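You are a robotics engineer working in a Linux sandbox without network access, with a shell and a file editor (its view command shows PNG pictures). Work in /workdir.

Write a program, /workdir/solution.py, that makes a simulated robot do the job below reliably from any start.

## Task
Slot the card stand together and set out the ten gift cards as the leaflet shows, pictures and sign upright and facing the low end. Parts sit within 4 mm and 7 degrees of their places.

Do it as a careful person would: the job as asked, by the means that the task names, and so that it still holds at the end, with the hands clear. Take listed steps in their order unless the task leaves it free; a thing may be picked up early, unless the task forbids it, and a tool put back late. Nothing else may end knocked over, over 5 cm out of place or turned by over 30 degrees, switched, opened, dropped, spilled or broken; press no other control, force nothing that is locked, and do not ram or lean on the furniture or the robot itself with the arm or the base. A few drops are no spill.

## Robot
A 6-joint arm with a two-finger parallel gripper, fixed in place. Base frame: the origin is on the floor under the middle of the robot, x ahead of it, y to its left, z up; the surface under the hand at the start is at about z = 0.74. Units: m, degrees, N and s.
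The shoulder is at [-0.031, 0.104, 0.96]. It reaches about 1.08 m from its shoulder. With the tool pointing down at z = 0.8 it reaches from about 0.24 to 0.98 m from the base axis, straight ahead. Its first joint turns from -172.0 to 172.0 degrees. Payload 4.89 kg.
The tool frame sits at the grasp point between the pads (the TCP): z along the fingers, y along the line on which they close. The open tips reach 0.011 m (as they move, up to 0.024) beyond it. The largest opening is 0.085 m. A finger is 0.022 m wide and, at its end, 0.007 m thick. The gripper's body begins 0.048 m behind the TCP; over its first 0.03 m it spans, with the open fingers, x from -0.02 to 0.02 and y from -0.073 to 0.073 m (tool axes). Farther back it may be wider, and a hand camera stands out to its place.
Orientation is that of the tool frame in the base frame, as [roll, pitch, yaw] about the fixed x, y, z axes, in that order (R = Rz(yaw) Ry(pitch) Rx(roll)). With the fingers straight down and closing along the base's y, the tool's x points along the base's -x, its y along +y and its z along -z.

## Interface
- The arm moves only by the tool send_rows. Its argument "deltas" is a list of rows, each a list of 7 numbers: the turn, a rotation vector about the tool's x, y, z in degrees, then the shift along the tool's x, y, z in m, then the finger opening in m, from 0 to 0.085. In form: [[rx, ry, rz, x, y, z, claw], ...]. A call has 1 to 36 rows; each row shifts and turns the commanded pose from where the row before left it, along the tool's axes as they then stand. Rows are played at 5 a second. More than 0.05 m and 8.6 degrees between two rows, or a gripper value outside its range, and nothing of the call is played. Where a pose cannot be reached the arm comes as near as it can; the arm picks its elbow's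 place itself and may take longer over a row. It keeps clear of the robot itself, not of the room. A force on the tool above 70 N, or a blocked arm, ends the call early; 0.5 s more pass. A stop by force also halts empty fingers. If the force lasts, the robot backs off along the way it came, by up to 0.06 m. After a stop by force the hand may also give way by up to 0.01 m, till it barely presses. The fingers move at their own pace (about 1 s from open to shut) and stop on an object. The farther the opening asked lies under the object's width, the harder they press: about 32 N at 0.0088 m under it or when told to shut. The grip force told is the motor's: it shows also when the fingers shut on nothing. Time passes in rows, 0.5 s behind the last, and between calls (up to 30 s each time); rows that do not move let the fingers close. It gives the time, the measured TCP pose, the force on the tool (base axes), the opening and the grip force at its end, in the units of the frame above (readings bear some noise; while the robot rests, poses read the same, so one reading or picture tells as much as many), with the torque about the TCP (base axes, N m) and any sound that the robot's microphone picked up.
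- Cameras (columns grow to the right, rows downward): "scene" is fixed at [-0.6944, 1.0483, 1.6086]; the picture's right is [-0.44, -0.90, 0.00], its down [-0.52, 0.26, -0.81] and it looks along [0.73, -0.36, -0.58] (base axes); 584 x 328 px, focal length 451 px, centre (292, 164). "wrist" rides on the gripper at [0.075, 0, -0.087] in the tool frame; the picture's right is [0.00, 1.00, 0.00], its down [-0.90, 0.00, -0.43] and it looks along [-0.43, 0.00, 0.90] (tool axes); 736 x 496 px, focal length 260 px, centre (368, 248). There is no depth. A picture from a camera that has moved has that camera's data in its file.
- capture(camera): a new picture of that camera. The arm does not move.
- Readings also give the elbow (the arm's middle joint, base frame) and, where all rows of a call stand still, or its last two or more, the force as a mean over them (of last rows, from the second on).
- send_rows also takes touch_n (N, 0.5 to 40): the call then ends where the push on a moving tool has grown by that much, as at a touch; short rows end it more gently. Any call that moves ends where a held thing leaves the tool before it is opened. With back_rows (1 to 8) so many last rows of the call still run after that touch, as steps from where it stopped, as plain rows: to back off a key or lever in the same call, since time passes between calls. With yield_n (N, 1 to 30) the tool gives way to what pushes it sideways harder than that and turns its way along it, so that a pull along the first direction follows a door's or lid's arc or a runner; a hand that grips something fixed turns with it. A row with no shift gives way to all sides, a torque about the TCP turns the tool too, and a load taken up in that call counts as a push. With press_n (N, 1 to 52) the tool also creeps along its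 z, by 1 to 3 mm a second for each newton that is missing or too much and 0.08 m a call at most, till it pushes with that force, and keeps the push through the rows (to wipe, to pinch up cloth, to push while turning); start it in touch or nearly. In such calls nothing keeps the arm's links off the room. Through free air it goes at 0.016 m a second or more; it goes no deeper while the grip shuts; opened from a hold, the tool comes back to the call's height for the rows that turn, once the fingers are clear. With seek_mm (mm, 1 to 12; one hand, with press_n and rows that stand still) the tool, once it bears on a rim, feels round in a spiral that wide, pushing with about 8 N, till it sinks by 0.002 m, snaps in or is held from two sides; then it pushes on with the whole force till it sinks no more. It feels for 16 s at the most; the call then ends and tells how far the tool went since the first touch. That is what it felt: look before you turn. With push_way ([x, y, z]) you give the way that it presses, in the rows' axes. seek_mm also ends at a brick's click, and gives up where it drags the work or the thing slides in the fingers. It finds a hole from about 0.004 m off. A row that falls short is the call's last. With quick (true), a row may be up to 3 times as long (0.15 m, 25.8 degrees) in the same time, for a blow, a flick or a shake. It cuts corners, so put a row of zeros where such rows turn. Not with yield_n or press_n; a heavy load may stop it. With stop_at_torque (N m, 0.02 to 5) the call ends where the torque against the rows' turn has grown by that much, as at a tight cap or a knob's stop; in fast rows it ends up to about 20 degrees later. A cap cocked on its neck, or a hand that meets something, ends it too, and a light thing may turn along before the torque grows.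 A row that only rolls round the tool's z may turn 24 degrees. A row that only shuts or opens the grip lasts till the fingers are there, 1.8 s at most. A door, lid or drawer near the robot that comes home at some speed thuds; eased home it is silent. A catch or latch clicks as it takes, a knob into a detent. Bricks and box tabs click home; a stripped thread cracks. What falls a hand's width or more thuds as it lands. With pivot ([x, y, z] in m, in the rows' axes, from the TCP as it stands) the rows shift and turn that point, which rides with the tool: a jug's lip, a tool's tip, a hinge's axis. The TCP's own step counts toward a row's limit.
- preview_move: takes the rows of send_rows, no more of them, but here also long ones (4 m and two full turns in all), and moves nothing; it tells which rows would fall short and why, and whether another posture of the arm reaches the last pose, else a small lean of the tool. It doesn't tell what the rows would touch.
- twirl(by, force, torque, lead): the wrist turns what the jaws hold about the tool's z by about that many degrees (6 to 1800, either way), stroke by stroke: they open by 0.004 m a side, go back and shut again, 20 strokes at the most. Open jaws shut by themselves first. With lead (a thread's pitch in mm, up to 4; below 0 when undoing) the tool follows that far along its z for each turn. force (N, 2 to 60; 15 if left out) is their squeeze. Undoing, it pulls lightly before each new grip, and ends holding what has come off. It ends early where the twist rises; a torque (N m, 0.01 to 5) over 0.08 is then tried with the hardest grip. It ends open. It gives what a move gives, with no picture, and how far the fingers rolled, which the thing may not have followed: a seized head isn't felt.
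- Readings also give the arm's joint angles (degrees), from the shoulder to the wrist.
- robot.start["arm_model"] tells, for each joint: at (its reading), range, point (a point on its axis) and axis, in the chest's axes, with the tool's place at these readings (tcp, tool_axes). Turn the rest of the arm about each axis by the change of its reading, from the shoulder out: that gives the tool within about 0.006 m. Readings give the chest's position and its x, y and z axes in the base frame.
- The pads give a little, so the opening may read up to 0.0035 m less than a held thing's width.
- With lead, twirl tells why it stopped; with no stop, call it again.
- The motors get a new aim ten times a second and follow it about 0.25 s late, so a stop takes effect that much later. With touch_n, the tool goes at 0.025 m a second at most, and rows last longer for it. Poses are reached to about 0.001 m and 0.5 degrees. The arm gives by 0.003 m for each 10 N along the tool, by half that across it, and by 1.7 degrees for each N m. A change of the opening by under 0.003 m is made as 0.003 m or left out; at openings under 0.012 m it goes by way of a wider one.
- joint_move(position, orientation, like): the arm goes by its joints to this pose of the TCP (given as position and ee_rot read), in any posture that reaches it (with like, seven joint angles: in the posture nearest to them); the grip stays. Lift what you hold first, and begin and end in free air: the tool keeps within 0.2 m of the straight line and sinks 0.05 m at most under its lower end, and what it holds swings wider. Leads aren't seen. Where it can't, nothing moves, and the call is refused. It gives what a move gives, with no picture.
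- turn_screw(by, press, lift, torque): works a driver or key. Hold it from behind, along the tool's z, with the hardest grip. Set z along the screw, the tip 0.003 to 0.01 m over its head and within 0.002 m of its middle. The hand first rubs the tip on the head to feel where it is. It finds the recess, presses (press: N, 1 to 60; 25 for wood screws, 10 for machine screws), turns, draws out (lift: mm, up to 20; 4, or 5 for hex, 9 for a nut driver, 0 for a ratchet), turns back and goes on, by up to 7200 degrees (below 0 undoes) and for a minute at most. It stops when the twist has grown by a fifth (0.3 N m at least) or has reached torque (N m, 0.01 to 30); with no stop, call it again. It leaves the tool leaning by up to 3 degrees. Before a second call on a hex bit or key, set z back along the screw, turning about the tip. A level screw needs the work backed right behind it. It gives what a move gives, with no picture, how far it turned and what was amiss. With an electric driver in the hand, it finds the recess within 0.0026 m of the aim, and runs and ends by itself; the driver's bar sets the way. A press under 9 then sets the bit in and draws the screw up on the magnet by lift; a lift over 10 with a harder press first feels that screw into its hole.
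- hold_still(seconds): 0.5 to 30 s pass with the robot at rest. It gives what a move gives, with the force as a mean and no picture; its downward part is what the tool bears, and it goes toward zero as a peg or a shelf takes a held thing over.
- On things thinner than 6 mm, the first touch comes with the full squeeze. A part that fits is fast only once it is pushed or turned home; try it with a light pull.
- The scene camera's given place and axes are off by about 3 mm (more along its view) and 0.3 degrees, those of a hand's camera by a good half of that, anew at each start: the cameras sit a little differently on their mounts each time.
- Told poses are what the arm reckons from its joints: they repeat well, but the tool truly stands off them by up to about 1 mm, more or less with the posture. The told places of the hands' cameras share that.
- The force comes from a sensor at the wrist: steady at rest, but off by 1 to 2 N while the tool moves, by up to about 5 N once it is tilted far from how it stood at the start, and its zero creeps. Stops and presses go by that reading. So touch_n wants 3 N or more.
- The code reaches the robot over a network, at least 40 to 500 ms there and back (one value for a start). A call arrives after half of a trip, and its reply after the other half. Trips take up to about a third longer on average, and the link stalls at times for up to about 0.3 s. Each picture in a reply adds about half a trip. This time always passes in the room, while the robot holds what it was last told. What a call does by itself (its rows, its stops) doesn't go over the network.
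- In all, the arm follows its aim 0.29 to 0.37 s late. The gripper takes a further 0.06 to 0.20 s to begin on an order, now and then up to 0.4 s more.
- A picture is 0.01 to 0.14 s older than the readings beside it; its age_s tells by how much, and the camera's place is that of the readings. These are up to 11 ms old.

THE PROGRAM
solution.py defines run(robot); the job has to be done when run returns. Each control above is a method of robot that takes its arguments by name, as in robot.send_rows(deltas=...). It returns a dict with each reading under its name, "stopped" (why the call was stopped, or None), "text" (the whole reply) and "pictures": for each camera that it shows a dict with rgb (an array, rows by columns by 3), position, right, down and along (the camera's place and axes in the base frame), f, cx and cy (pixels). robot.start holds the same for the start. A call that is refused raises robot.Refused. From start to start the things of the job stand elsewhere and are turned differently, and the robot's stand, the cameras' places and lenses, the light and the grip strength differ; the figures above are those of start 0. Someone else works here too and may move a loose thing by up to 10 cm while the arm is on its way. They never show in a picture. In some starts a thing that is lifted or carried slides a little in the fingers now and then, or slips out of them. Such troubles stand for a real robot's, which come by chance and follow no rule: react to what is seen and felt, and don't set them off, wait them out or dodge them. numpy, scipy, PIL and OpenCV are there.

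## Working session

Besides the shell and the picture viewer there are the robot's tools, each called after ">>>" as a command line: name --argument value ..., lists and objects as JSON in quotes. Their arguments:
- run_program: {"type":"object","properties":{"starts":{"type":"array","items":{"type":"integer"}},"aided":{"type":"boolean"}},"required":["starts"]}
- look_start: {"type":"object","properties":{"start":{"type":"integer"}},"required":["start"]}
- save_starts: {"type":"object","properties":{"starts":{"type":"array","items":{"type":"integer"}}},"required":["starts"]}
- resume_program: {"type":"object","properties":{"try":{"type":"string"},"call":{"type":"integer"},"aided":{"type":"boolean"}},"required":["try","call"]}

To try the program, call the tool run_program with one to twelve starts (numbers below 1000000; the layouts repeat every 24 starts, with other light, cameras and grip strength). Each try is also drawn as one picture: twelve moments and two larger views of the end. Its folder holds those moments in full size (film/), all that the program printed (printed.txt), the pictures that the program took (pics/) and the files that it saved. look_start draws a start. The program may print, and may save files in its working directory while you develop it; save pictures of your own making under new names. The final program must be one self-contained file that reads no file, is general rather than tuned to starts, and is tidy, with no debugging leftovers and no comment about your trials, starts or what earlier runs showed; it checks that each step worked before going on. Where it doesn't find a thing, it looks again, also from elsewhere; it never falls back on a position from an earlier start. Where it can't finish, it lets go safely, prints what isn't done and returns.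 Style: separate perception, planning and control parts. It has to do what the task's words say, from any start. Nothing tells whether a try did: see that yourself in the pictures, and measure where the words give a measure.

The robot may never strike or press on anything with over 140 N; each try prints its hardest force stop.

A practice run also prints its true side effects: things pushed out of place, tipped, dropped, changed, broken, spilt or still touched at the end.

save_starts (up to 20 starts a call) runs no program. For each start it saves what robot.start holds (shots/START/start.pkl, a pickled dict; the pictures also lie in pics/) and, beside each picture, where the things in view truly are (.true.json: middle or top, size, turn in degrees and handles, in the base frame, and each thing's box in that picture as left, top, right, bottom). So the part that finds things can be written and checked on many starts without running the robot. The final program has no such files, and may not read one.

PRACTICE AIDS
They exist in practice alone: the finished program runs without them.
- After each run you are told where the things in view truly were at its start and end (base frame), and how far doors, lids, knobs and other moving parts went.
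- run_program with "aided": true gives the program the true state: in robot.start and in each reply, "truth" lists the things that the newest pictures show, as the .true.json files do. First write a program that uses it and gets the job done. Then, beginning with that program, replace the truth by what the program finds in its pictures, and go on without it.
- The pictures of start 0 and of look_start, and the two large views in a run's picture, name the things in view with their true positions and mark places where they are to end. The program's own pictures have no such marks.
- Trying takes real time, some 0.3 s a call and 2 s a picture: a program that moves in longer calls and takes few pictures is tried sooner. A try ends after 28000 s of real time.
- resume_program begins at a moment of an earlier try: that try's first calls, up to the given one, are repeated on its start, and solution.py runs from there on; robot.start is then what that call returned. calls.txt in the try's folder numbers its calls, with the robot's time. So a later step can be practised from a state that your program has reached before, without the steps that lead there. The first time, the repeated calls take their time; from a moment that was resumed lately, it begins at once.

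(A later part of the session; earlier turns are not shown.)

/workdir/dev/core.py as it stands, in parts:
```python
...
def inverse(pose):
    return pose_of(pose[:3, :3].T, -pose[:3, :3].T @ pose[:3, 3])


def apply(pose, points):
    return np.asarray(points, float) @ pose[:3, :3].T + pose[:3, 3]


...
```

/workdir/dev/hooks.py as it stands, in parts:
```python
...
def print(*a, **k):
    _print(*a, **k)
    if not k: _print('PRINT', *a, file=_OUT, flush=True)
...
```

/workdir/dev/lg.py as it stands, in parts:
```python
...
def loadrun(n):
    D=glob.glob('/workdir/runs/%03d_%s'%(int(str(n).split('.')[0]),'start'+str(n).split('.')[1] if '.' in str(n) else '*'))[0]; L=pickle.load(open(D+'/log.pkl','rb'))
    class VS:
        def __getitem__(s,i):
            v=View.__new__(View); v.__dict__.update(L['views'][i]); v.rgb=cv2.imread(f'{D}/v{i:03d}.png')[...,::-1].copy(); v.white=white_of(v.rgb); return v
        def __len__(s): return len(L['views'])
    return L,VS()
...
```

>>> run_program --starts '[0,1,2,4,5,7,8,9]' --aided true

```text
start 0: the program ran to its end; ended at 520 s after 223 calls; force stops 0; side effects: none; picture: runs/017_start0/film.png
truly, at the start (base frame, m): stepped side middle [0.15, 0.6, 0.814], turned -135.0 degrees; stepped side middle [0.274, 0.475, 0.814], turned 45.0 degrees; three slot rail middle [0.467, 0.431, 0.765], turned 45.0 degrees; four slot rail middle [0.507, 0.391, 0.765], turned 45.0 degrees; socket rail middle [0.428, 0.47, 0.765], turned 45.0 degrees; pink gift card middle [0.095, 0.894, 0.802], turned -45.0 degrees; green gift card middle [0.078, 0.736, 0.802], turned -45.0 degrees; yellow gift card middle [0.139, 0.938, 0.802], turned -45.0 degrees; blue gift card middle [0.034, 0.692, 0.802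], turned -45.0 degrees; purple gift card middle [0.051, 0.85, 0.802], turned -45.0 degrees; orange gift card middle [0.21, 0.867, 0.802], turned -45.0 degrees; teal gift card middle [-0.036, 0.763, 0.802], turned -45.0 degrees; red gift card middle [0.166, 0.823, 0.802], turned -45.0 degrees; black gift card middle [0.007, 0.806, 0.802], turned -45.0 degrees; white gift card middle [0.122, 0.78, 0.802], turned -45.0 degrees; stand sign middle [0.504, 0.306, 0.775], turned -135.0 degrees
truly, at the end (base frame, m): stepped side middle [0.15, 0.601, 0.819], turned -135.0 degrees; stepped side middle [0.275, 0.476, 0.814], turned 45.0 degrees; three slot rail middle [0.467, 0.431, 0.765], turned 45.0 degrees; four slot rail middle [0.507, 0.391, 0.765], turned 45.0 degrees; socket rail middle [0.428, 0.47, 0.765], turned 45.0 degrees; pink gift card middle [0.096, 0.895, 0.802], turned -45.0 degrees; green gift card middle [0.079, 0.737, 0.802], turned -45.0 degrees; yellow gift card middle [0.14, 0.939, 0.802], turned -45.0 degrees; blue gift card middle [0.034, 0.692, 0.803], turned -45.0 degrees; purple gift card middle [0.052, 0.852, 0.802], turned -45.0 degrees; orange gift card middle [0.21, 0.869, 0.802], turned -45.0 degrees; teal gift card middle [-0.035, 0.764, 0.802], turned -45.0 degrees; red gift card middle [0.167, 0.823, 0.802], turned -45.0 degrees; black gift card middle [0.008, 0.807, 0.802], turned -45.0 degrees; white gift card middle [0.122, 0.78, 0.802], turned -45.0 degrees; stand sign middle [0.504, 0.306, 0.775], turned -135.0 degrees
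sign there is no room to grip the sign
purple card the arm was stopped: stopped in row 6: the held thing left the tool; the commanded pose is now the measured one
orange card the arm was stopped: stopped in row 7: the held thing left the tool; the commanded pose is now the measured one
calls 223 views 49 real 718

start 1: the program ran to its end; ended at 456 s after 217 calls; force stops 0; side effects: none; picture: runs/017_start1/film.png
truly, at the start (base frame, m): stepped side middle [0.221, 0.6, 0.814], turned -135.0 degrees; stepped side middle [0.345, 0.475, 0.814], turned 45.0 degrees; three slot rail middle [0.538, 0.431, 0.765], turned 45.0 degrees; four slot rail middle [0.578, 0.391, 0.765], turned 45.0 degrees; socket rail middle [0.499, 0.47, 0.765], turned 45.0 degrees; pink gift card middle [0.166, 0.894, 0.802], turned -45.0 degrees; green gift card middle [0.149, 0.736, 0.802], turned -45.0 degrees; yellow gift card middle [0.21, 0.938, 0.802], turned -45.0 degrees; blue gift card middle [0.105, 0.692, 0.802], turned -45.0 degrees; purple gift card middle [0.122, 0.85, 0.802], turned -45.0 degrees; orange gift card middle [0.28, 0.867, 0.802], turned -45.0 degrees; teal gift card middle [0.034, 0.763, 0.802], turned -45.0 degrees; red gift card middle [0.237, 0.823, 0.802], turned -45.0 degrees; black gift card middle [0.078, 0.806, 0.802], turned -45.0 degrees; white gift card middle [0.193, 0.78, 0.802], turned -45.0 degrees; stand sign middle [0.575, 0.306, 0.775], turned -135.0 degrees
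truly, at the end (base frame, m): stepped side middle [0.221, 0.6, 0.814], turned -135.0 degrees; stepped side middle [0.345, 0.475, 0.814], turned 45.0 degrees; three slot rail middle [0.538, 0.431, 0.765], turned 45.0 degrees; four slot rail middle [0.578, 0.391, 0.765], turned 45.0 degrees; socket rail middle [0.499, 0.47, 0.765], turned 45.0 degrees; pink gift card middle [0.167, 0.895, 0.802], turned -45.0 degrees; green gift card middle [0.15, 0.737, 0.802], turned -45.0 degrees; yellow gift card middle [0.211, 0.939, 0.802], turned -45.0 degrees; blue gift card middle [0.126, 0.714, 0.797], turned -45.0 degrees; purple gift card middle [0.123, 0.852, 0.802], turned -45.0 degrees; orange gift card middle [0.32, 0.905, 0.751], turned -45.0 degrees; teal gift card middle [0.035, 0.764, 0.802], turned -45.0 degrees; red gift card middle [0.234, 0.818, 0.772], turned -46.0 degrees; black gift card middle [0.078, 0.806, 0.802], turned -45.0 degrees; white gift card middle [0.192, 0.78, 0.802], turned -45.0 degrees; stand sign middle [0.575, 0.306, 0.775], turned -135.0 degrees
sign the arm was stopped: stopped in row 28: the arm was blocked (forearm on something outside); the commanded pose is now the measured one
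purple card the arm was stopped: stopped in row 7: the held thing left the tool; the commanded pose is now the measured one
calls 217 views 50 real 641

start 2: the program ran to its end; ended at 482 s after 219 calls; force stops 0; side effects: none; picture: runs/017_start2/film.png
truly, at the start (base frame, m): stepped side middle [0.185, 0.564, 0.814], turned -135.0 degrees; stepped side middle [0.31, 0.44, 0.814], turned 45.0 degrees; three slot rail middle [0.503, 0.395, 0.765], turned 45.0 degrees; four slot rail middle [0.542, 0.356, 0.765], turned 45.0 degrees; socket rail middle [0.463, 0.435, 0.765], turned 45.0 degrees; pink gift card middle [0.131, 0.859, 0.802], turned -45.0 degrees; green gift card middle [0.114, 0.7, 0.802], turned -45.0 degrees; yellow gift card middle [0.174, 0.903, 0.802], turned -45.0 degrees; blue gift card middle [0.07, 0.656, 0.802], turned -45.0 degrees; purple gift card middle [0.087, 0.815, 0.802], turned -45.0 degrees; orange gift card middle [0.245, 0.832, 0.802], turned -45.0 degrees; teal gift card middle [-0.001, 0.727, 0.802], turned -45.0 degrees; red gift card middle [0.201, 0.788, 0.802], turned -45.0 degrees; black gift card middle [0.043, 0.771, 0.802], turned -45.0 degrees; white gift card middle [0.157, 0.744, 0.802], turned -45.0 degrees; stand sign middle [0.54, 0.271, 0.775], turned -135.0 degrees
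truly, at the end (base frame, m): stepped side middle [0.185, 0.564, 0.814], turned -135.0 degrees; stepped side middle [0.31, 0.439, 0.814], turned 45.0 degrees; three slot rail middle [0.503, 0.395, 0.765], turned 45.0 degrees; four slot rail middle [0.542, 0.356, 0.765], turned 45.0 degrees; socket rail middle [0.463, 0.435, 0.765], turned 45.0 degrees; pink gift card middle [0.132, 0.86, 0.802], turned -45.0 degrees; green gift card middle [0.115, 0.702, 0.802], turned -45.0 degrees; yellow gift card middle [0.176, 0.904, 0.802], turned -45.0 degrees; blue gift card middle [0.07, 0.657, 0.802], turned -45.0 degrees; purple gift card middle [0.086, 0.815, 0.802], turned -45.0 degrees; orange gift card middle [0.246, 0.831, 0.802], turned -45.0 degrees; teal gift card middle [0.0, 0.728, 0.802], turned -45.0 degrees; red gift card middle [0.311, 0.711, 0.768], turned -46.0 degrees; black gift card middle [0.042, 0.771, 0.802], turned -45.0 degrees; white gift card middle [0.157, 0.744, 0.802], turned -45.0 degrees; stand sign middle [0.54, 0.271, 0.775], turned -135.0 degrees
sign the arm was stopped: stopped in row 29: the arm was blocked (forearm on something outside); the commanded pose is now the measured one
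red card the arm was stopped: stopped in row 9: the held thing left the tool; the commanded pose is now the measured one
calls 219 views 52 real 629

start 4: the program ran to its end; ended at 466 s after 217 calls; force stops 0; side effects: none; picture: runs/017_start4/film.png
truly, at the start (base frame, m): stepped side middle [0.53, 0.418, 0.814], turned -180.0 degrees; stepped side middle [0.53, 0.242, 0.814], turned 0.0 degrees; three slot rail middle [0.635, 0.074, 0.765], turned 0.0 degrees; four slot rail middle [0.698, 0.022, 0.765], turned -175.0 degrees; socket rail middle [0.635, 0.13, 0.765], turned 0.0 degrees; pink gift card middle [0.699, 0.665, 0.802], turned -90.0 degrees; green gift card middle [0.575, 0.565, 0.802], turned -90.0 degrees; yellow gift card middle [0.761, 0.665, 0.802], turned -90.0 degrees; blue gift card middle [0.513, 0.565, 0.802], turned -90.0 degrees; purple gift card middle [0.637, 0.665, 0.802], turned -90.0 degrees; orange gift card middle [0.761, 0.565, 0.802], turned -90.0 degrees; teal gift card middle [0.513, 0.665, 0.802], turned -90.0 degrees; red gift card middle [0.699, 0.565, 0.802], turned -90.0 degrees; black gift card middle [0.575, 0.665, 0.802], turned -90.0 degrees; white gift card middle [0.637, 0.565, 0.802], turned -90.0 degrees; stand sign middle [0.573, -0.04, 0.775], turned -180.0 degrees
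truly, at the end (base frame, m): stepped side middle [0.53, 0.418, 0.814], turned 180.0 degrees; stepped side middle [0.53, 0.242, 0.814], turned 0.0 degrees; three slot rail middle [0.635, 0.074, 0.765], turned 0.0 degrees; four slot rail middle [0.698, 0.022, 0.765], turned -175.0 degrees; socket rail middle [0.635, 0.13, 0.765], turned 0.0 degrees; pink gift card middle [0.701, 0.665, 0.802], turned -90.0 degrees; green gift card middle [0.577, 0.565, 0.802], turned -90.0 degrees; yellow gift card middle [0.763, 0.665, 0.802], turned -90.0 degrees; blue gift card middle [0.513, 0.565, 0.802], turned -90.0 degrees; purple gift card middle [0.637, 0.665, 0.803], turned -90.0 degrees; orange gift card middle [0.761, 0.564, 0.802], turned -90.0 degrees; teal gift card middle [0.515, 0.665, 0.802], turned -90.0 degrees; red gift card middle [0.699, 0.566, 0.802], turned -90.0 degrees; black gift card middle [0.577, 0.663, 0.802], turned -90.0 degrees; white gift card middle [0.637, 0.566, 0.802], turned -90.0 degrees; stand sign middle [0.573, -0.04, 0.775], turned -180.0 degrees
sign there is no room to grip the sign
black card the arm was stopped: stopped in row 19: the held thing left the tool; the commanded pose is now the measured one
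calls 217 views 52 real 583

start 5: the program ran to its end; ended at 439 s after 230 calls; force stops 0; side effects: none; picture: runs/017_start5/film.png
truly, at the start (base frame, m): stepped side middle [0.115, 0.635, 0.814], turned -135.0 degrees; stepped side middle [0.239, 0.511, 0.814], turned 45.0 degrees; three slot rail middle [0.432, 0.466, 0.765], turned 45.0 degrees; four slot rail middle [0.472, 0.426, 0.765], turned 45.0 degrees; socket rail middle [0.392, 0.506, 0.765], turned 45.0 degrees; pink gift card middle [0.06, 0.93, 0.802], turned -45.0 degrees; green gift card middle [0.043, 0.771, 0.802], turned -45.0 degrees; yellow gift card middle [0.104, 0.973, 0.802], turned -45.0 degrees; blue gift card middle [-0.001, 0.727, 0.802], turned -45.0 degrees; purple gift card middle [0.016, 0.886, 0.802], turned -45.0 degrees; orange gift card middle [0.174, 0.903, 0.802], turned -45.0 degrees; teal gift card middle [-0.072, 0.798, 0.802], turned -45.0 degrees; red gift card middle [0.131, 0.859, 0.802], turned -45.0 degrees; black gift card middle [-0.028, 0.842, 0.802], turned -45.0 degrees; white gift card middle [0.087, 0.815, 0.802], turned -45.0 degrees; stand sign middle [0.469, 0.342, 0.775], turned -135.0 degrees
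truly, at the end (base frame, m): stepped side middle [0.115, 0.635, 0.814], turned -135.0 degrees; stepped side middle [0.24, 0.511, 0.814], turned 45.0 degrees; three slot rail middle [0.432, 0.466, 0.765], turned 45.0 degrees; four slot rail middle [0.472, 0.426, 0.765], turned 45.0 degrees; socket rail middle [0.392, 0.506, 0.765], turned 45.0 degrees; pink gift card middle [0.061, 0.931, 0.802], turned -45.0 degrees; green gift card middle [0.044, 0.772, 0.802], turned -45.0 degrees; yellow gift card middle [0.105, 0.975, 0.802], turned -45.0 degrees; blue gift card middle [-0.002, 0.727, 0.803], turned -45.0 degrees; purple gift card middle [0.015, 0.885, 0.803], turned -45.0 degrees; orange gift card middle [0.174, 0.903, 0.802], turned -45.0 degrees; teal gift card middle [-0.071, 0.799, 0.802], turned -45.0 degrees; red gift card middle [0.131, 0.86, 0.802], turned -45.0 degrees; black gift card middle [-0.028, 0.841, 0.802], turned -45.0 degrees; white gift card middle [0.087, 0.817, 0.802], turned -45.0 degrees; stand sign middle [0.469, 0.342, 0.775], turned -135.0 degrees
sign there is no room to grip the sign
calls 230 views 51 real 575

start 7: the program ran to its end; ended at 473 s after 223 calls; force stops 0; side effects: none; picture: runs/017_start7/film.png
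truly, at the start (base frame, m): stepped side middle [0.256, 0.564, 0.814], turned -135.0 degrees; stepped side middle [0.38, 0.44, 0.814], turned 45.0 degrees; three slot rail middle [0.573, 0.395, 0.765], turned 45.0 degrees; four slot rail middle [0.613, 0.356, 0.765], turned 45.0 degrees; socket rail middle [0.534, 0.435, 0.765], turned 45.0 degrees; pink gift card middle [0.201, 0.859, 0.802], turned -45.0 degrees; green gift card middle [0.184, 0.7, 0.802], turned -45.0 degrees; yellow gift card middle [0.245, 0.903, 0.802], turned -45.0 degrees; blue gift card middle [0.14, 0.656, 0.802], turned -45.0 degrees; purple gift card middle [0.157, 0.815, 0.802], turned -45.0 degrees; orange gift card middle [0.316, 0.832, 0.802], turned -45.0 degrees; teal gift card middle [0.07, 0.727, 0.802], turned -45.0 degrees; red gift card middle [0.272, 0.788, 0.802], turned -45.0 degrees; black gift card middle [0.113, 0.771, 0.802], turned -45.0 degrees; white gift card middle [0.228, 0.744, 0.802], turned -45.0 degrees; stand sign middle [0.61, 0.271, 0.775], turned -135.0 degrees
truly, at the end (base frame, m): stepped side middle [0.255, 0.564, 0.814], turned -135.0 degrees; stepped side middle [0.381, 0.439, 0.814], turned 45.0 degrees; three slot rail middle [0.573, 0.395, 0.765], turned 45.0 degrees; four slot rail middle [0.613, 0.356, 0.765], turned 45.0 degrees; socket rail middle [0.534, 0.435, 0.765], turned 45.0 degrees; pink gift card middle [0.202, 0.86, 0.802], turned -45.0 degrees; green gift card middle [0.185, 0.702, 0.802], turned -45.0 degrees; yellow gift card middle [0.246, 0.904, 0.802], turned -45.0 degrees; blue gift card middle [0.141, 0.656, 0.802], turned -45.0 degrees; purple gift card middle [0.157, 0.815, 0.802], turned -45.0 degrees; orange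 gift card middle [0.316, 0.831, 0.802], turned -45.0 degrees; teal gift card middle [0.071, 0.728, 0.802], turned -45.0 degrees; red gift card middle [0.272, 0.788, 0.802], turned -45.0 degrees; black gift card middle [0.114, 0.771, 0.802], turned -45.0 degrees; white gift card middle [0.228, 0.744, 0.802], turned -45.0 degrees; stand sign middle [0.61, 0.271, 0.775], turned -135.0 degrees
sign the arm was stopped: stopped in row 29: the arm was blocked (forearm on something outside); the commanded pose is now the measured one
calls 223 views 51 real 603

start 8: the program ran to its end; ended at 483 s after 232 calls; force stops 0; side effects: none; picture: runs/017_start8/film.png
truly, at the start (base frame, m): stepped side middle [0.115, 0.635, 0.814], turned -135.0 degrees; stepped side middle [0.239, 0.511, 0.814], turned 45.0 degrees; three slot rail middle [0.432, 0.466, 0.765], turned 45.0 degrees; four slot rail middle [0.472, 0.426, 0.765], turned 45.0 degrees; socket rail middle [0.392, 0.506, 0.765], turned 45.0 degrees; pink gift card middle [0.06, 0.93, 0.802], turned -45.0 degrees; green gift card middle [0.043, 0.771, 0.802], turned -45.0 degrees; yellow gift card middle [0.104, 0.973, 0.802], turned -45.0 degrees; blue gift card middle [-0.001, 0.727, 0.802], turned -45.0 degrees; purple gift card middle [0.016, 0.886, 0.802], turned -45.0 degrees; orange gift card middle [0.174, 0.903, 0.802], turned -45.0 degrees; teal gift card middle [-0.072, 0.798, 0.802], turned -45.0 degrees; red gift card middle [0.131, 0.859, 0.802], turned -45.0 degrees; black gift card middle [-0.028, 0.842, 0.802], turned -45.0 degrees; white gift card middle [0.087, 0.815, 0.802], turned -45.0 degrees; stand sign middle [0.469, 0.342, 0.775], turned -135.0 degrees
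truly, at the end (base frame, m): stepped side middle [0.115, 0.635, 0.814], turned -135.0 degrees; stepped side middle [0.239, 0.51, 0.814], turned 45.0 degrees; three slot rail middle [0.432, 0.466, 0.765], turned 45.0 degrees; four slot rail middle [0.472, 0.426, 0.765], turned 45.0 degrees; socket rail middle [0.392, 0.506, 0.765], turned 45.0 degrees; pink gift card middle [0.061, 0.931, 0.802], turned -45.0 degrees; green gift card middle [0.044, 0.772, 0.802], turned -45.0 degrees; yellow gift card middle [0.105, 0.974, 0.802], turned -45.0 degrees; blue gift card middle [-0.002, 0.727, 0.802], turned -45.0 degrees; purple gift card middle [0.015, 0.885, 0.803], turned -45.0 degrees; orange gift card middle [0.173, 0.902, 0.803], turned -45.0 degrees; teal gift card middle [-0.071, 0.799, 0.802], turned -45.0 degrees; red gift card middle [0.13, 0.859, 0.802], turned -45.0 degrees; black gift card middle [-0.029, 0.842, 0.803], turned -45.0 degrees; white gift card middle [0.086, 0.814, 0.803], turned -45.0 degrees; stand sign middle [0.469, 0.342, 0.775], turned -135.0 degrees
sign there is no room to grip the sign
calls 232 views 51 real 597

start 9: the program ran to its end; ended at 399 s after 204 calls; force stops 0; side effects: none; picture: runs/017_start9/film.png
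truly, at the start (base frame, m): stepped side middle [0.221, 0.529, 0.814], turned -135.0 degrees; stepped side middle [0.345, 0.404, 0.814], turned 45.0 degrees; three slot rail middle [0.538, 0.36, 0.765], turned 45.0 degrees; four slot rail middle [0.578, 0.32, 0.765], turned 45.0 degrees; socket rail middle [0.499, 0.4, 0.765], turned 45.0 degrees; pink gift card middle [0.166, 0.823, 0.802], turned -45.0 degrees; green gift card middle [0.149, 0.665, 0.802], turned -45.0 degrees; yellow gift card middle [0.21, 0.867, 0.802], turned -45.0 degrees; blue gift card middle [0.105, 0.621, 0.802], turned -45.0 degrees; purple gift card middle [0.122, 0.78, 0.802], turned -45.0 degrees; orange gift card middle [0.28, 0.797, 0.802], turned -45.0 degrees; teal gift card middle [0.034, 0.692, 0.802], turned -45.0 degrees; red gift card middle [0.237, 0.753, 0.802], turned -45.0 degrees; black gift card middle [0.078, 0.736, 0.802], turned -45.0 degrees; white gift card middle [0.193, 0.709, 0.802], turned -45.0 degrees; stand sign middle [0.575, 0.235, 0.775], turned -135.0 degrees
truly, at the end (base frame, m): stepped side middle [0.22, 0.529, 0.814], turned -135.0 degrees; stepped side middle [0.345, 0.404, 0.814], turned 45.0 degrees; three slot rail middle [0.538, 0.36, 0.765], turned 45.0 degrees; four slot rail middle [0.578, 0.32, 0.765], turned 45.0 degrees; socket rail middle [0.499, 0.4, 0.765], turned 45.0 degrees; pink gift card middle [0.167, 0.825, 0.802], turned -45.0 degrees; green gift card middle [0.15, 0.666, 0.802], turned -45.0 degrees; yellow gift card middle [0.211, 0.868, 0.802], turned -45.0 degrees; blue gift card middle [0.105, 0.62, 0.803], turned -45.0 degrees; purple gift card middle [0.156, 0.789, 0.799], turned -45.0 degrees; orange gift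 card middle [0.28, 0.796, 0.803], turned -45.0 degrees; teal gift card middle [0.035, 0.693, 0.802], turned -45.0 degrees; red gift card middle [0.235, 0.75, 0.809], turned -46.0 degrees; black gift card middle [0.078, 0.735, 0.803], turned -45.0 degrees; white gift card middle [0.192, 0.708, 0.803], turned -45.0 degrees; stand sign middle [0.575, 0.235, 0.775], turned -135.0 degrees
sign the arm was stopped: stopped in row 30: the arm was blocked (forearm on something outside); the commanded pose is now the measured one
red card the arm was stopped: stopped in row 6: the held thing left the tool; the commanded pose is now the measured one
purple card the arm was stopped: stopped in row 17: the held thing left the tool; the commanded pose is now the measured one
calls 204 views 52 real 501
```

```bash
cd /workdir/dev && cat > t_drop.py <<'E'
from lg import *
import re
for s in sys.argv[2:]:
    run=sys.argv[1]+'.'+s
    L,V=loadrun(run); D=glob.glob('/workdir/runs/%03d_start%s'%(int(sys.argv[1]),s))[0]
    kit=L['fits'][0]['pose']
    print('##',run)
    name=None; out=[]
    for l in open(D+'/notes.txt'):
        if l.startswith('=='): name=l[3:].split(' call')[0]; out.append('\n  '+name[:10].ljust(10))
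        if 'truth-belief' in l:
            m=re.search(r'\[(.*)\] yaw (\S+) tilt (\S+) believed (\S+)',l); d=np.array(m[1].split(),float)
            out.append(' |%5.1f%5.1f%5.1f t%s/%.0f'%(*d,m[3],float(m[4])))
        if 'held thing left' in l and 'CALL' in l:
            k=int(l.split()[1])-1; n,a,o=L['calls'][k]
            prev=[c for c in L['calls'][:k] if 'position' in c[2]][-1][2]
            out.append(' DROP row %s from %s at %s %s'%(re.search(r'row (\d+)',l)[1],apply(inverse(kit),np.array(prev['position'])*1000).round(),apply(inverse(kit),np.array(o['position'])*1000).round(),'thud' if 'thud' in l else ''))
    print(''.join(out))
E
python3 t_drop.py 17 0 1 2 4 5 7 8 9
```

```text
## 17.0

  left side  |  1.7 -1.1 -8.8 t5/0 | -0.4 -0.8 -9.2 t5/0 | -0.3 -0.7 -9.9 t5/0
  right side |  0.6  1.3 -0.3 t0/0 |  0.7  0.9 -0.5 t0/0 |  1.1  0.6 -0.7 t0/0
  left butte
  right butt
  sign      
  red card   | -0.8 -1.1 -0.4 t6/6 | -0.9 -0.5 -0.7 t0/0 | -0.7 -0.5 -3.8 t2/2
  black card | -0.1 -0.8 -0.8 t6/6 | -1.1 -0.1 -0.5 t0/0 | -0.7 -0.3 -1.0 t2/2
  white card | -1.0 -0.9 -1.3 t6/6 | -1.1 -0.6 -0.6 t0/0 | -0.9 -0.4 -3.2 t2/2
  blue card  | -0.1 -0.5 -0.6 t6/6 | -0.4 -0.8 -0.9 t0/0 | -0.6 -0.7 -0.8 t2/2
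  purple car DROP row 6 from [-335.  -50.   86.] at [-335.  -47.  108.] 
  orange car DROP row 7 from [-229.   74.   86.] at [-229.   77.  108.] 
## 17.1

  left side  | -0.7 -0.9  0.4 t0/0 | -1.1 -0.6 -0.0 t0/0 | -0.7 -0.4  0.4 t0/0
  right side |  0.6  0.5  0.5 t0/0 |  0.4  0.3  0.1 t0/0 |  1.6 -0.1  0.5 t0/0
  left butte
  right butt
  sign      
  red card   | -1.1 -0.5  0.5 t5/5 | -0.9 -0.2  0.3 t0/0 | -1.8 -0.2  1.1 t2/2
  black card | -0.7 -0.0  1.3 t6/6 | -1.0  0.2  0.5 t0/0 | -1.2 -0.2  0.9 t1/1
  white card | -1.2 -0.6  1.0 t6/6 | -0.9  0.5  0.6 t0/0 | -1.2 -0.1  1.0 t2/2
  blue card  | -0.8  0.4 -9.3 t5/6 | -0.7  0.2 -9.0 t0/0 | -0.8  0.1 -8.5 t1/2
  purple car DROP row 7 from [-337.  -50.   85.] at [-336.  -47.  108.] 
  orange car | -0.8 -0.0  0.6 t6/6 | -0.4 -0.1  0.8 t0/0 | -0.4 -0.2  0.6 t1/2
## 17.2

  left side  |  0.5  0.7 -0.1 t0/0 | -0.2  0.7  0.2 t0/0 |  0.1  1.0  0.5 t0/0
  right side | -0.0  0.2  0.2 t0/0 | -0.0  0.3  0.9 t0/0 |  0.1 -0.5  0.3 t0/0
  left butte
  right butt
  sign      
  red card   | -0.1  0.1  1.1 t5/5 |  0.0  0.6  0.5 t0/0 DROP row 9 from [ -1. -40. 158.] at [-191.   -0.  120.] 
  black card | -0.0  0.7  1.2 t5/5 |  0.3  0.2  0.6 t0/0 | -0.3 -0.2  0.1 t2/2
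  white card | -0.7  0.1  0.2 t6/6 | -0.6  0.5  0.4 t0/0 | -1.0  0.2  1.2 t2/2
  blue card  |  0.1  0.1 -0.3 t6/6 | -0.6  0.7 -0.2 t1/0 | -0.2 -0.2  0.1 t2/2
  purple car | -0.1  0.2  0.3 t6/6 | -0.1  0.8  0.2 t0/0 |  0.2  0.8  1.1 t2/2
  orange car | -0.4  0.6  0.3 t6/6 | -0.5  0.3 -6.0 t0/0 | -0.6  0.4 -6.1 t2/2
## 17.4

  left side  |  0.3  1.0 -0.1 t0/0 |  0.3  0.3 -0.3 t0/0 |  0.7  0.5 -0.4 t0/0
  right side | -0.4 -0.3  0.6 t0/1 | -0.2 -0.7 -0.1 t0/0 | -0.2 -0.3  0.5 t0/0
  left butte
  right butt
  sign      
  red card   |  0.9 -0.3  0.6 t5/4 |  0.2 -0.0  0.5 t0/0 |  0.1  0.2  0.6 t2/2
  black card | -0.7  0.1 -0.1 t5/5 | -0.6 -0.2  0.3 t0/0 DROP row 19 from [ -2. -41. 159.] at [-335. -118.  118.] 
  white card |  0.5  0.6  0.1 t6/6 | -0.2  0.1  0.1 t0/0 |  0.6  0.3  1.1 t2/2
  blue card  |  0.8  0.1 -0.0 t6/6 |  0.1  0.3  0.5 t0/0 |  0.4 -0.4  0.2 t2/2
  purple car | -0.1  0.5  0.2 t6/6 |  0.2  0.6  0.6 t0/0 |  0.8  0.4  0.9 t1/1
  orange car |  0.9  0.3  0.3 t6/6 |  1.0  0.7  0.5 t0/0 |  0.9 -0.2 -1.5 t2/2
## 17.5

  left side  | -1.1 -0.4  0.2 t0/0 | -0.6  0.1 -0.0 t0/0 | -0.7  0.3 -0.5 t0/0
  right side |  0.5 -0.1  0.0 t0/0 |  0.4  0.1  0.5 t0/0 |  0.3 -0.3  0.5 t0/0
  left butte
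  right butt
  sign      
  red card   | -0.1 -0.3 -0.6 t5/5 |  0.2 -0.2 -0.0 t0/0 | -0.1 -0.5 -0.1 t2/2
  black card |  0.5 -0.6 -0.2 t5/5 |  0.2 -0.3 -0.4 t0/0 | -0.1 -0.1 -0.6 t2/2
  white card | -0.5 -0.7 -0.6 t6/6 | -0.7 -0.3 -0.7 t0/0 | -0.3 -0.1 -0.9 t2/2
  blue card  | -0.0 -0.3 -0.2 t6/6 | -0.3  0.2 -0.8 t0/0 |  0.2 -0.0 -0.4 t2/2
  purple car |  0.1 -0.0 -0.0 t6/6 |  0.2 -0.2 -0.2 t0/0 |  0.1 -0.2  0.1 t2/2
  orange car |  0.3 -0.6 -0.6 t6/6 |  0.3 -0.3  0.2 t0/0 |  0.3  0.1 -0.5 t2/2
## 17.7

  left side  | -0.5  0.6 -0.2 t0/0 | -0.5 -0.1  0.2 t0/0 | -0.8  0.0  0.2 t0/0
  right side |  1.0  0.8 -0.2 t0/0 |  1.0 -0.3  0.1 t0/0 |  1.0  0.3  0.5 t0/0
  left butte
  right butt
  sign      
  red card   | -1.4 -0.6 -0.3 t6/6 | -1.2  0.5  0.4 t0/0 | -1.7 -0.1  0.7 t2/2
  black card | -1.4 -0.1  0.4 t6/6 | -1.4  0.4  0.7 t0/0 | -1.0 -0.2  0.1 t1/2
  white card | -1.0  0.1  0.1 t6/6 | -1.4 -0.1 -0.1 t1/0 | -1.2 -0.2 -0.3 t2/2
  blue card  | -1.6 -0.5 -0.1 t6/6 | -0.9 -0.1 -0.1 t0/0 | -1.5  0.1 -0.5 t2/2
  purple car | -1.3 -0.1 -0.1 t6/6 | -1.6  0.6  0.6 t0/0 | -1.3  0.3 -0.2 t2/2
  orange car | -0.9 -0.7  0.4 t6/6 | -0.8 -0.8  0.6 t0/0 | -1.1 -0.9  0.3 t2/2
## 17.8

  left side  |  1.1  0.1 -2.8 t0/0 |  0.6 -0.4 -2.0 t0/0 |  1.2 -0.3 -1.9 t0/0
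  right side | -1.1 -0.3 -1.7 t0/1 |  0.7 -0.1 -3.5 t4/0 |  0.6 -0.2 -2.7 t4/0
  left butte
  right butt
  sign      
  red card   |  1.6 -0.2 -1.8 t5/5 |  1.6  0.1 -1.8 t0/0 |  1.0 -0.1 -2.3 t2/2
  black card |  0.8  0.5 -2.2 t6/6 |  1.4  0.3 -2.0 t0/0 |  0.9  0.3 -2.7 t2/2
  white card |  0.6 -0.1 -2.5 t6/6 |  1.4 -0.2 -2.0 t0/0 |  0.6 -0.1 -2.0 t2/2
  blue card  |  1.0  0.6 -2.1 t6/6 |  0.7 -0.5 -1.9 t0/0 |  0.7  0.0 -2.6 t2/2
  purple car |  0.8  0.1 -1.9 t6/6 |  1.2 -0.1 -1.4 t0/0 |  1.0  0.4 -2.6 t2/2
  orange car |  0.3  0.2 -2.3 t6/6 |  0.8 -0.4 -1.6 t0/0 |  0.0 -0.1 -1.4 t2/2
## 17.9

  left side  |  0.4  0.8 -0.2 t0/0 |  0.3  0.6 -0.1 t0/0 |  0.5  1.1  0.3 t0/0
  right side |  0.1 -1.0  0.9 t0/0 |  0.1 -1.4  1.1 t0/0 |  0.6 -1.3  0.8 t0/0
  left butte
  right butt
  sign      
  red card   | -0.2  1.2  0.6 t5/5 DROP row 6 from [-234.   15.  109.] at [-129.   -9.  130.] 
  black card | -0.7  0.7  0.7 t5/5 | -0.2  1.3  1.2 t0/0 | -0.9  1.2  1.5 t2/2
  white card | -0.1  1.1  1.0 t6/6 | -0.2  1.0  0.6 t0/0 | -0.4  0.7  0.9 t2/2
  blue card  | -0.6  1.1  0.9 t6/6 |  0.2  1.0  1.0 t0/0 | -1.1  1.5  0.6 t1/1
  purple car | -0.7  0.6  0.9 t6/6 | -0.2  0.4  0.9 t0/0 DROP row 17 from [  1. -38. 156.] at [-334.  -53.  110.] 
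  orange car | -0.3  1.3  1.3 t6/6 |  0.1  1.0  0.6 t0/0 | -0.5  0.8  0.9 t1/2
```

```bash
cd /workdir && ls && wc -l src/*.py dev/*.py && cat build.sh && cat src/m1_geometry.py src/m2_kit.py
```

```text
__pycache__
build.sh
dev
pics
runs
sheet.py
shots
solution.py
src
start0
tab.py
view
   106 src/m1_geometry.py
   172 src/m2_kit.py
   330 src/m3_perception.py
   280 src/m4_planning.py
    85 src/m5_control.py
   254 src/m6_job.py
    88 dev/ba.py
   973 dev/core.py
    58 dev/exp1.py
    61 dev/exp2.py
    27 dev/fit1.py
    22 dev/fit2.py
    10 dev/fit3.py
    71 dev/hooks.py
    13 dev/leafpos.py
    42 dev/lg.py
    50 dev/lib0.py
    10 dev/m2.py
    10 dev/mont.py
     8 dev/ov.py
    13 dev/plot.py
     6 dev/resume.py
     2 dev/resume_state.py
     1 dev/start6.py
    18 dev/t_drop.py
    26 dev/t_plan.py
    15 dev/t_rails.py
    13 dev/t_tray.py
     7 dev/tail_level.py
    30 dev/tail_slips.py
    26 dev/tools.py
  2827 total
#!/bin/bash
# usage: build.sh [tail files...]
cd /workdir; cat src/m[1-5]*.py > dev/core.py; cat dev/core.py "$@" > solution.py; python3 -m py_compile solution.py
"""Builds the gift card stand of the leaflet and fills it.

Lengths are in mm and angles in degrees; a pose is a 4 x 4 matrix.  The kit's frame has its origin
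on the middle of the base board's top, x to the right and y toward the stand's high end.
"""
import functools
import itertools

import cv2
import numpy as np
from scipy.ndimage import gaussian_filter1d, map_coordinates
from scipy.optimize import linear_sum_assignment
from scipy.spatial.transform import Rotation

# ======================================================================================
# Geometry
# ======================================================================================

X, Y, Z = np.eye(3)


def pose_of(rotation=np.eye(3), position=(0, 0, 0)):
    pose = np.eye(4)
    pose[:3, :3], pose[:3, 3] = rotation, position
    return pose


def shift(x=0.0, y=0.0, z=0.0):
    return pose_of(position=(x, y, z))


def turn(axis, angle):
    return twist(np.r_[0, 0, 0, axis * angle])


def twist(step):
    """The pose of six numbers: a shift and a rotation vector."""
    return pose_of(cv2.Rodrigues(np.radians(np.asarray(step[3:], float)))[0], step[:3])


def twist_of(pose):
    return np.r_[pose[:3, 3], Rotation.from_matrix(pose[:3, :3]).as_rotvec(degrees=True)]


def inverse(pose):
    return pose_of(pose[:3, :3].T, -pose[:3, :3].T @ pose[:3, 3])


def apply(pose, points):
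    return np.asarray(points, float) @ pose[:3, :3].T + pose[:3, 3]


def difference(reference, pose):
    """Where a pose stands in the frame of another, as a shift and a rotation vector."""
    return twist_of(inverse(reference) @ pose)


def heading(pose):
    return np.degrees(np.arctan2(pose[1, 0], pose[0, 0]))


def wrap(angle):
    return (angle + 180.0) % 360.0 - 180.0


def box(x, y, z):
    """An axis-parallel box from its three ranges, as its lowest and highest corner."""
    return np.sort(np.array([x, y, z], float), axis=1).T


def hidden(eye, points, solids):
    """Which points are behind one of the solids (pairs of a pose and its boxes), seen from eye."""
    covered = np.zeros(len(points), bool)
    for pose, boxes in solids:
        local = inverse(pose)
        origin = apply(local, eye)
        ray = (apply(local, points) - origin)[:, None, :] + 1e-9
        near, far = (boxes[:, 0] + 0.1 - origin) / ray, (boxes[:, 1] - 0.1 - origin) / ray
        enter, leave = np.minimum(near, far).max(2), np.maximum(near, far).min(2)
        covered |= ((enter < leave) & (enter < 1) & (leave > 0)).any(1)
    return covered


def clearance(points, solids):
    """The least distance from the points to the solids near them; below zero inside one."""
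    least = np.inf
    for pose, boxes in solids:
        local = apply(inverse(pose), points)
        near = (boxes[:, 0] < local.max(0) + 20).all(1) & (boxes[:, 1] > local.min(0) - 20).all(1)
        for low, high in boxes[near]:
            outside = np.maximum(low - local, local - high)
            least = min(least, (np.linalg.norm(np.maximum(outside, 0), axis=1) + np.minimum(outside.max(1), 0)).min())
    return least


def skin(solids, spacing):
    """Points all over the faces of the solids."""
    points = []
    for pose, boxes in solids:
        for low, high in boxes:
            ticks = [np.linspace(a, b, int(np.ceil((b - a) / spacing)) + 1) for a, b in zip(low, high)]
            grid = np.stack(np.meshgrid(*ticks), -1).reshape(-1, 3)
            points.append(apply(pose, grid[((grid == low) | (grid == high)).any(1)]))
    return np.concatenate(points)


# ======================================================================================
# The kit: its parts, its tray and its leaflet
# ======================================================================================

class Shape:
    """A rigid body: boxes that fill it, and the edges by which it is recognised.

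    An edge is (start, end, inward, contrast).  Inward points into the face that the edge bounds;
    contrast is 1 where that face is the brighter side, -1 where it is darker, 0 if either.
    """

    def __init__(self, boxes, edges=()):
        self.boxes, self.edges = np.array(boxes, float), list(edges)
        self.start, self.end, self.inward, self.contrast = (
            np.array([edge[i] for edge in edges], float) for i in range(4))


def outline(corners, normal, contrast):
    """The edges of a face whose corners run anticlockwise about its normal."""
    corners = np.array(corners, float)
    return [(a, b, np.cross(normal, b - a) / np.linalg.norm(b - a), contrast)
            for a, b in zip(corners, np.roll(corners, -1, axis=0))]


def rectangle(x, y, z, length, width, contrast):
    corners = [(x + i * length / 2, y + j * width / 2, z) for i, j in ((-1, -1), (1, -1), (1, 1), (-1, 1))]
    return outline(corners, Z, contrast)


def plate_edges(profile, thickness):
    """The edges of a plate that stands in the x-z plane."""
    front = [(x, -thickness / 2, z) for x, z in profile]
    back = [(x, thickness / 2, z) for x, z in profile]
    across = [(a, b, Z, 0) for a, b in zip(front, back)]
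    return outline(front, -Y, 0) + outline(back[::-1], Y, 0) + across


def plain_plate(width, thickness, height):
    profile = [(-width / 2, 0), (width / 2, 0), (width / 2, height), (-width / 2, height)]
    return Shape([box((-width / 2, width / 2), (-thickness / 2, thickness / 2), (0, height))],
                 plate_edges(profile, thickness))


PLATE = 6.0                         # thickness of the sides and the sign
SIDE_X, SIDE_Y, SIGN_Y = 100.0, 11.0, -74.0     # the board's slots
TAB_LENGTH, TAB_DEPTH = 90.0, 8.5
STEPS = ((-47.0, 18.0), (0.0, 60.0), (47.0, 102.0))     # middle and height of each step
NOTCH_WIDTH, NOTCH_DEPTH = 25.0, 6.0                    # in each step
RAIL_LENGTH, RAIL_WIDTH, RAIL_HEIGHT, RAIL_NOTCH = 286.0, 24.0, 20.0, 4.0
SLOT_PITCH, SLOT_LENGTH, SLOT_MOUTH, SLOT_DEPTH = 69.0, 66.0, 5.5, 13.0
SOCKET_X, SOCKET_WIDTH, SOCKET_DEPTH = 127.0, 8.8, 13.0
CARD_WIDTH, CARD_THICKNESS, CARD_HEIGHT = 64.0, 2.2, 89.0
SIGN_LENGTH, SIGN_HEIGHT, SIGN_DEPTH = 160.0, 34.0, 9.0
STEM = 7.8
MAT_Z, TABLE_Z = -12.0, -27.0
MAT_X, MAT_Y = (-394.0, 394.0), (-204.0, 86.0)
SURFACE_HEIGHT = 740.0              # the table's top in the base frame, roughly


def board_shape():
    edges = rectangle(0, 0, 0, 250, 172, 1) + rectangle(0, SIGN_Y, 0, 161.3, 7.2, -1)
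    for x in (-SIDE_X, SIDE_X):
        edges += rectangle(x, SIDE_Y, 0, 7.1, 91.3, -1)
    return Shape([box((-125, 125), (-86, 86), (MAT_Z, 0))], edges)


def side_shape():
    """Origin in the middle of the shoulder over the tab, x toward the high end."""
    ends, half = (-70.0, -23.3, 23.3, 70.0), PLATE / 2
    boxes = [box((-TAB_LENGTH / 2, TAB_LENGTH / 2), (-half, half), (-TAB_DEPTH, 1))]
    top = []
    for (middle, height), low, high in zip(STEPS, ends, ends[1:]):
        left, right, floor = middle - NOTCH_WIDTH / 2, middle + NOTCH_WIDTH / 2, height - NOTCH_DEPTH
        top += [(low, height), (left, height), (left, floor), (right, floor), (right, height), (high, height)]
        boxes += [box((low, ends[-1]), (-half, half), (0, floor)), box((low, left), (-half, half), (0, height)),
                  box((right, ends[-1]), (-half, half), (0, height))]
    tab = TAB_LENGTH / 2
    bottom = [(ends[0], 0), (-tab, 0), (-tab, -TAB_DEPTH), (tab, -TAB_DEPTH), (tab, 0), (ends[-1], 0)]
    return Shape(boxes, plate_edges(bottom + top[::-1], PLATE))


def slot_places(count):
    return (np.arange(count) - (count - 1) / 2) * SLOT_PITCH


def rail_shape(slots, sockets):
    """Origin in the middle of the top face, x along the rail."""
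    edges = rectangle(0, 0, 0, RAIL_LENGTH, RAIL_WIDTH, 1)
    for x in slot_places(slots):
        edges += rectangle(x, 0, 0, SLOT_LENGTH, SLOT_MOUTH, -1)
    for x in (-SOCKET_X, SOCKET_X) if sockets else ():
        edges += rectangle(x, 0, 0, SOCKET_WIDTH, SOCKET_WIDTH, -1)
    half_length, half_width = RAIL_LENGTH / 2, RAIL_WIDTH / 2
    return Shape([box((-half_length, half_length), (-half_width, half_width), (-RAIL_HEIGHT, 0))], edges)


def topper_shape():
    """Origin under the stem, the wings along x."""
    wing = [(4, 56.5), (7, 53.7), (10.5, 52.8), (14.5, 54.5), (17.2, 59), (17.4, 64), (15.7, 69), (20.3, 77.5),
            (21.7, 82.5), (20, 87), (16.5, 88.5), (10, 85.8), (5, 80.5), (1.5, 75)]
    stem = plain_plate(STEM, STEM, 64.5)
    wings = plate_edges(wing + [(-x, z) for x, z in wing[::-1]], PLATE)
    half = PLATE / 2
    boxes = [stem.boxes[0], box((-15.5, 15.5), (-half, half), (56.5, 75))]
    boxes += [box((8 * side, 19.5 * side), (-half, half), (76, 84)) for side in (-1, 1)]
    return Shape(boxes, stem.edges + [edge for edge in wings[:-2 * len(wing)] if edge[0][0] * edge[1][0] > 0])


BOARD, SIDE, TOPPER = board_shape(), side_shape(), topper_shape()
CARD = plain_plate(CARD_WIDTH, CARD_THICKNESS, CARD_HEIGHT)
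SIGN = plain_plate(SIGN_LENGTH, PLATE, SIGN_HEIGHT)
RAIL_HOLES = {"socket rail": (3, True), "four slot rail": (4, False), "three slot rail": (3, False)}
RAILS = {name: rail_shape(*holes) for name, holes in RAIL_HOLES.items()}

# The tray's holders, as the poses of the parts that stand in them.
SIDE_HOLDERS = (shift(-88, -164.5, 0), shift(88, -164.5, 0) @ turn(Z, 180))
CARD_HOLDERS = tuple(shift(x, -183 + 62 * row, -9) for x in (-235, -335) for row in range(5))
TOPPER_HOLDERS = (shift(368.6, 11, -9), shift(368.6, 72, -9))
SIGN_HOLDER = shift(370, -121.7, -9) @ turn(Z, -90)
TRAY = Shape(
    [box((MAT_X[0] - 6, MAT_X[1] + 6), (MAT_Y[0] - 6, MAT_Y[1] + 6), (TABLE_Z, MAT_Z)),
     box((-135, 135), (-20, 20), (MAT_Z, -2)), box((-20, 20), (-96, 96), (MAT_Z, -2)),
     box((358, 382), (-210, -32), (MAT_Z, 0))]
    + [box((x - 54, x + 54), (-177, -152), (MAT_Z, 0)) for x in (-88, 88)]
    + [box((-378, -193), (y - 10, y + 10), (MAT_Z, 0)) for y in range(-183, 66, 62)]
    + [box((356, 381), (y - 12.5, y + 12.5), (MAT_Z, 4)) for y in (11, 72)]
    + [box((-260, 260), (y, y + 50), (TABLE_Z, y - 120)) for y in range(140, 400, 50)])

# The leaflet's steps 3 to 8: the rails from the top step down, and their cards from left to right.
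LEAFLET = (("socket rail", ("red", "black", "white")),
           ("four slot rail", ("blue", "purple", "orange", "teal")),
           ("three slot rail", ("pink", "green", "yellow")))
COLOURS = {"red": (0.63, 0.25, 0.23), "black": (0.19, 0.19, 0.19), "white": (0.72, 0.72, 0.71),
           "blue": (0.38, 0.51, 0.69), "purple": (0.49, 0.38, 0.61), "orange": (0.76, 0.48, 0.25),
           "teal": (0.27, 0.60, 0.60), "pink": (0.77, 0.57, 0.62), "green": (0.42, 0.53, 0.38),
           "yellow": (0.81, 0.71, 0.31)}


# ======================================================================================
# The gripper
# ======================================================================================

FINGERS_DOWN = turn(X, 180)


def tip_reach(opening):
    """How far the finger tips stand beyond the TCP."""
    return np.sqrt(57.5 ** 2 - (opening / 2 - 5.5) ** 2) - 33.3


def link(start, end, half_width, radius):
    """A bar of the finger linkage between two joints (y, z)."""
    run = np.subtract(end, start)
    pose = shift(0, *start) @ turn(X, np.degrees(np.arctan2(run[1], run[0])))
    return pose, box((-half_width, half_width), (-radius, np.linalg.norm(run) + radius), (-radius, radius))[None]


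def gripper_solids(tool, opening):
    face, tip = opening / 2, tip_reach(opening)
    swing = np.arcsin((face - 5.5) / 57.5)
    elbow = (30.6 + 31.7 * np.cos(0.58 - swing), -83.5 + 31.7 * np.sin(0.58 - swing))
    finger = [(np.eye(4), np.array([box((-11, 11), (face, face + 7.5), (tip - 38, tip)),
                                    box((-8, 8), (face, face + 14), (tip - 48, tip - 6))])),
              link((face + 7.5, tip - 44), (13, -77), 19.5, 6.5),
              link((face + 25.5, tip - 51), elbow, 14, 5.5), link(elbow, (30, -83), 8, 8)]
    solids = [(tool @ turn(Z, angle) @ pose, boxes) for angle in (0, 180) for pose, boxes in finger]
    return solids + [(tool, np.array([box((-20, 20), (-24, 24), (-70, -48)), box((-38, 38), (-42, 42), (-240, -66))]))]


CAMERA_HOUSING = box((38, 100), (-22, 22), (-125, -75))[None]
```

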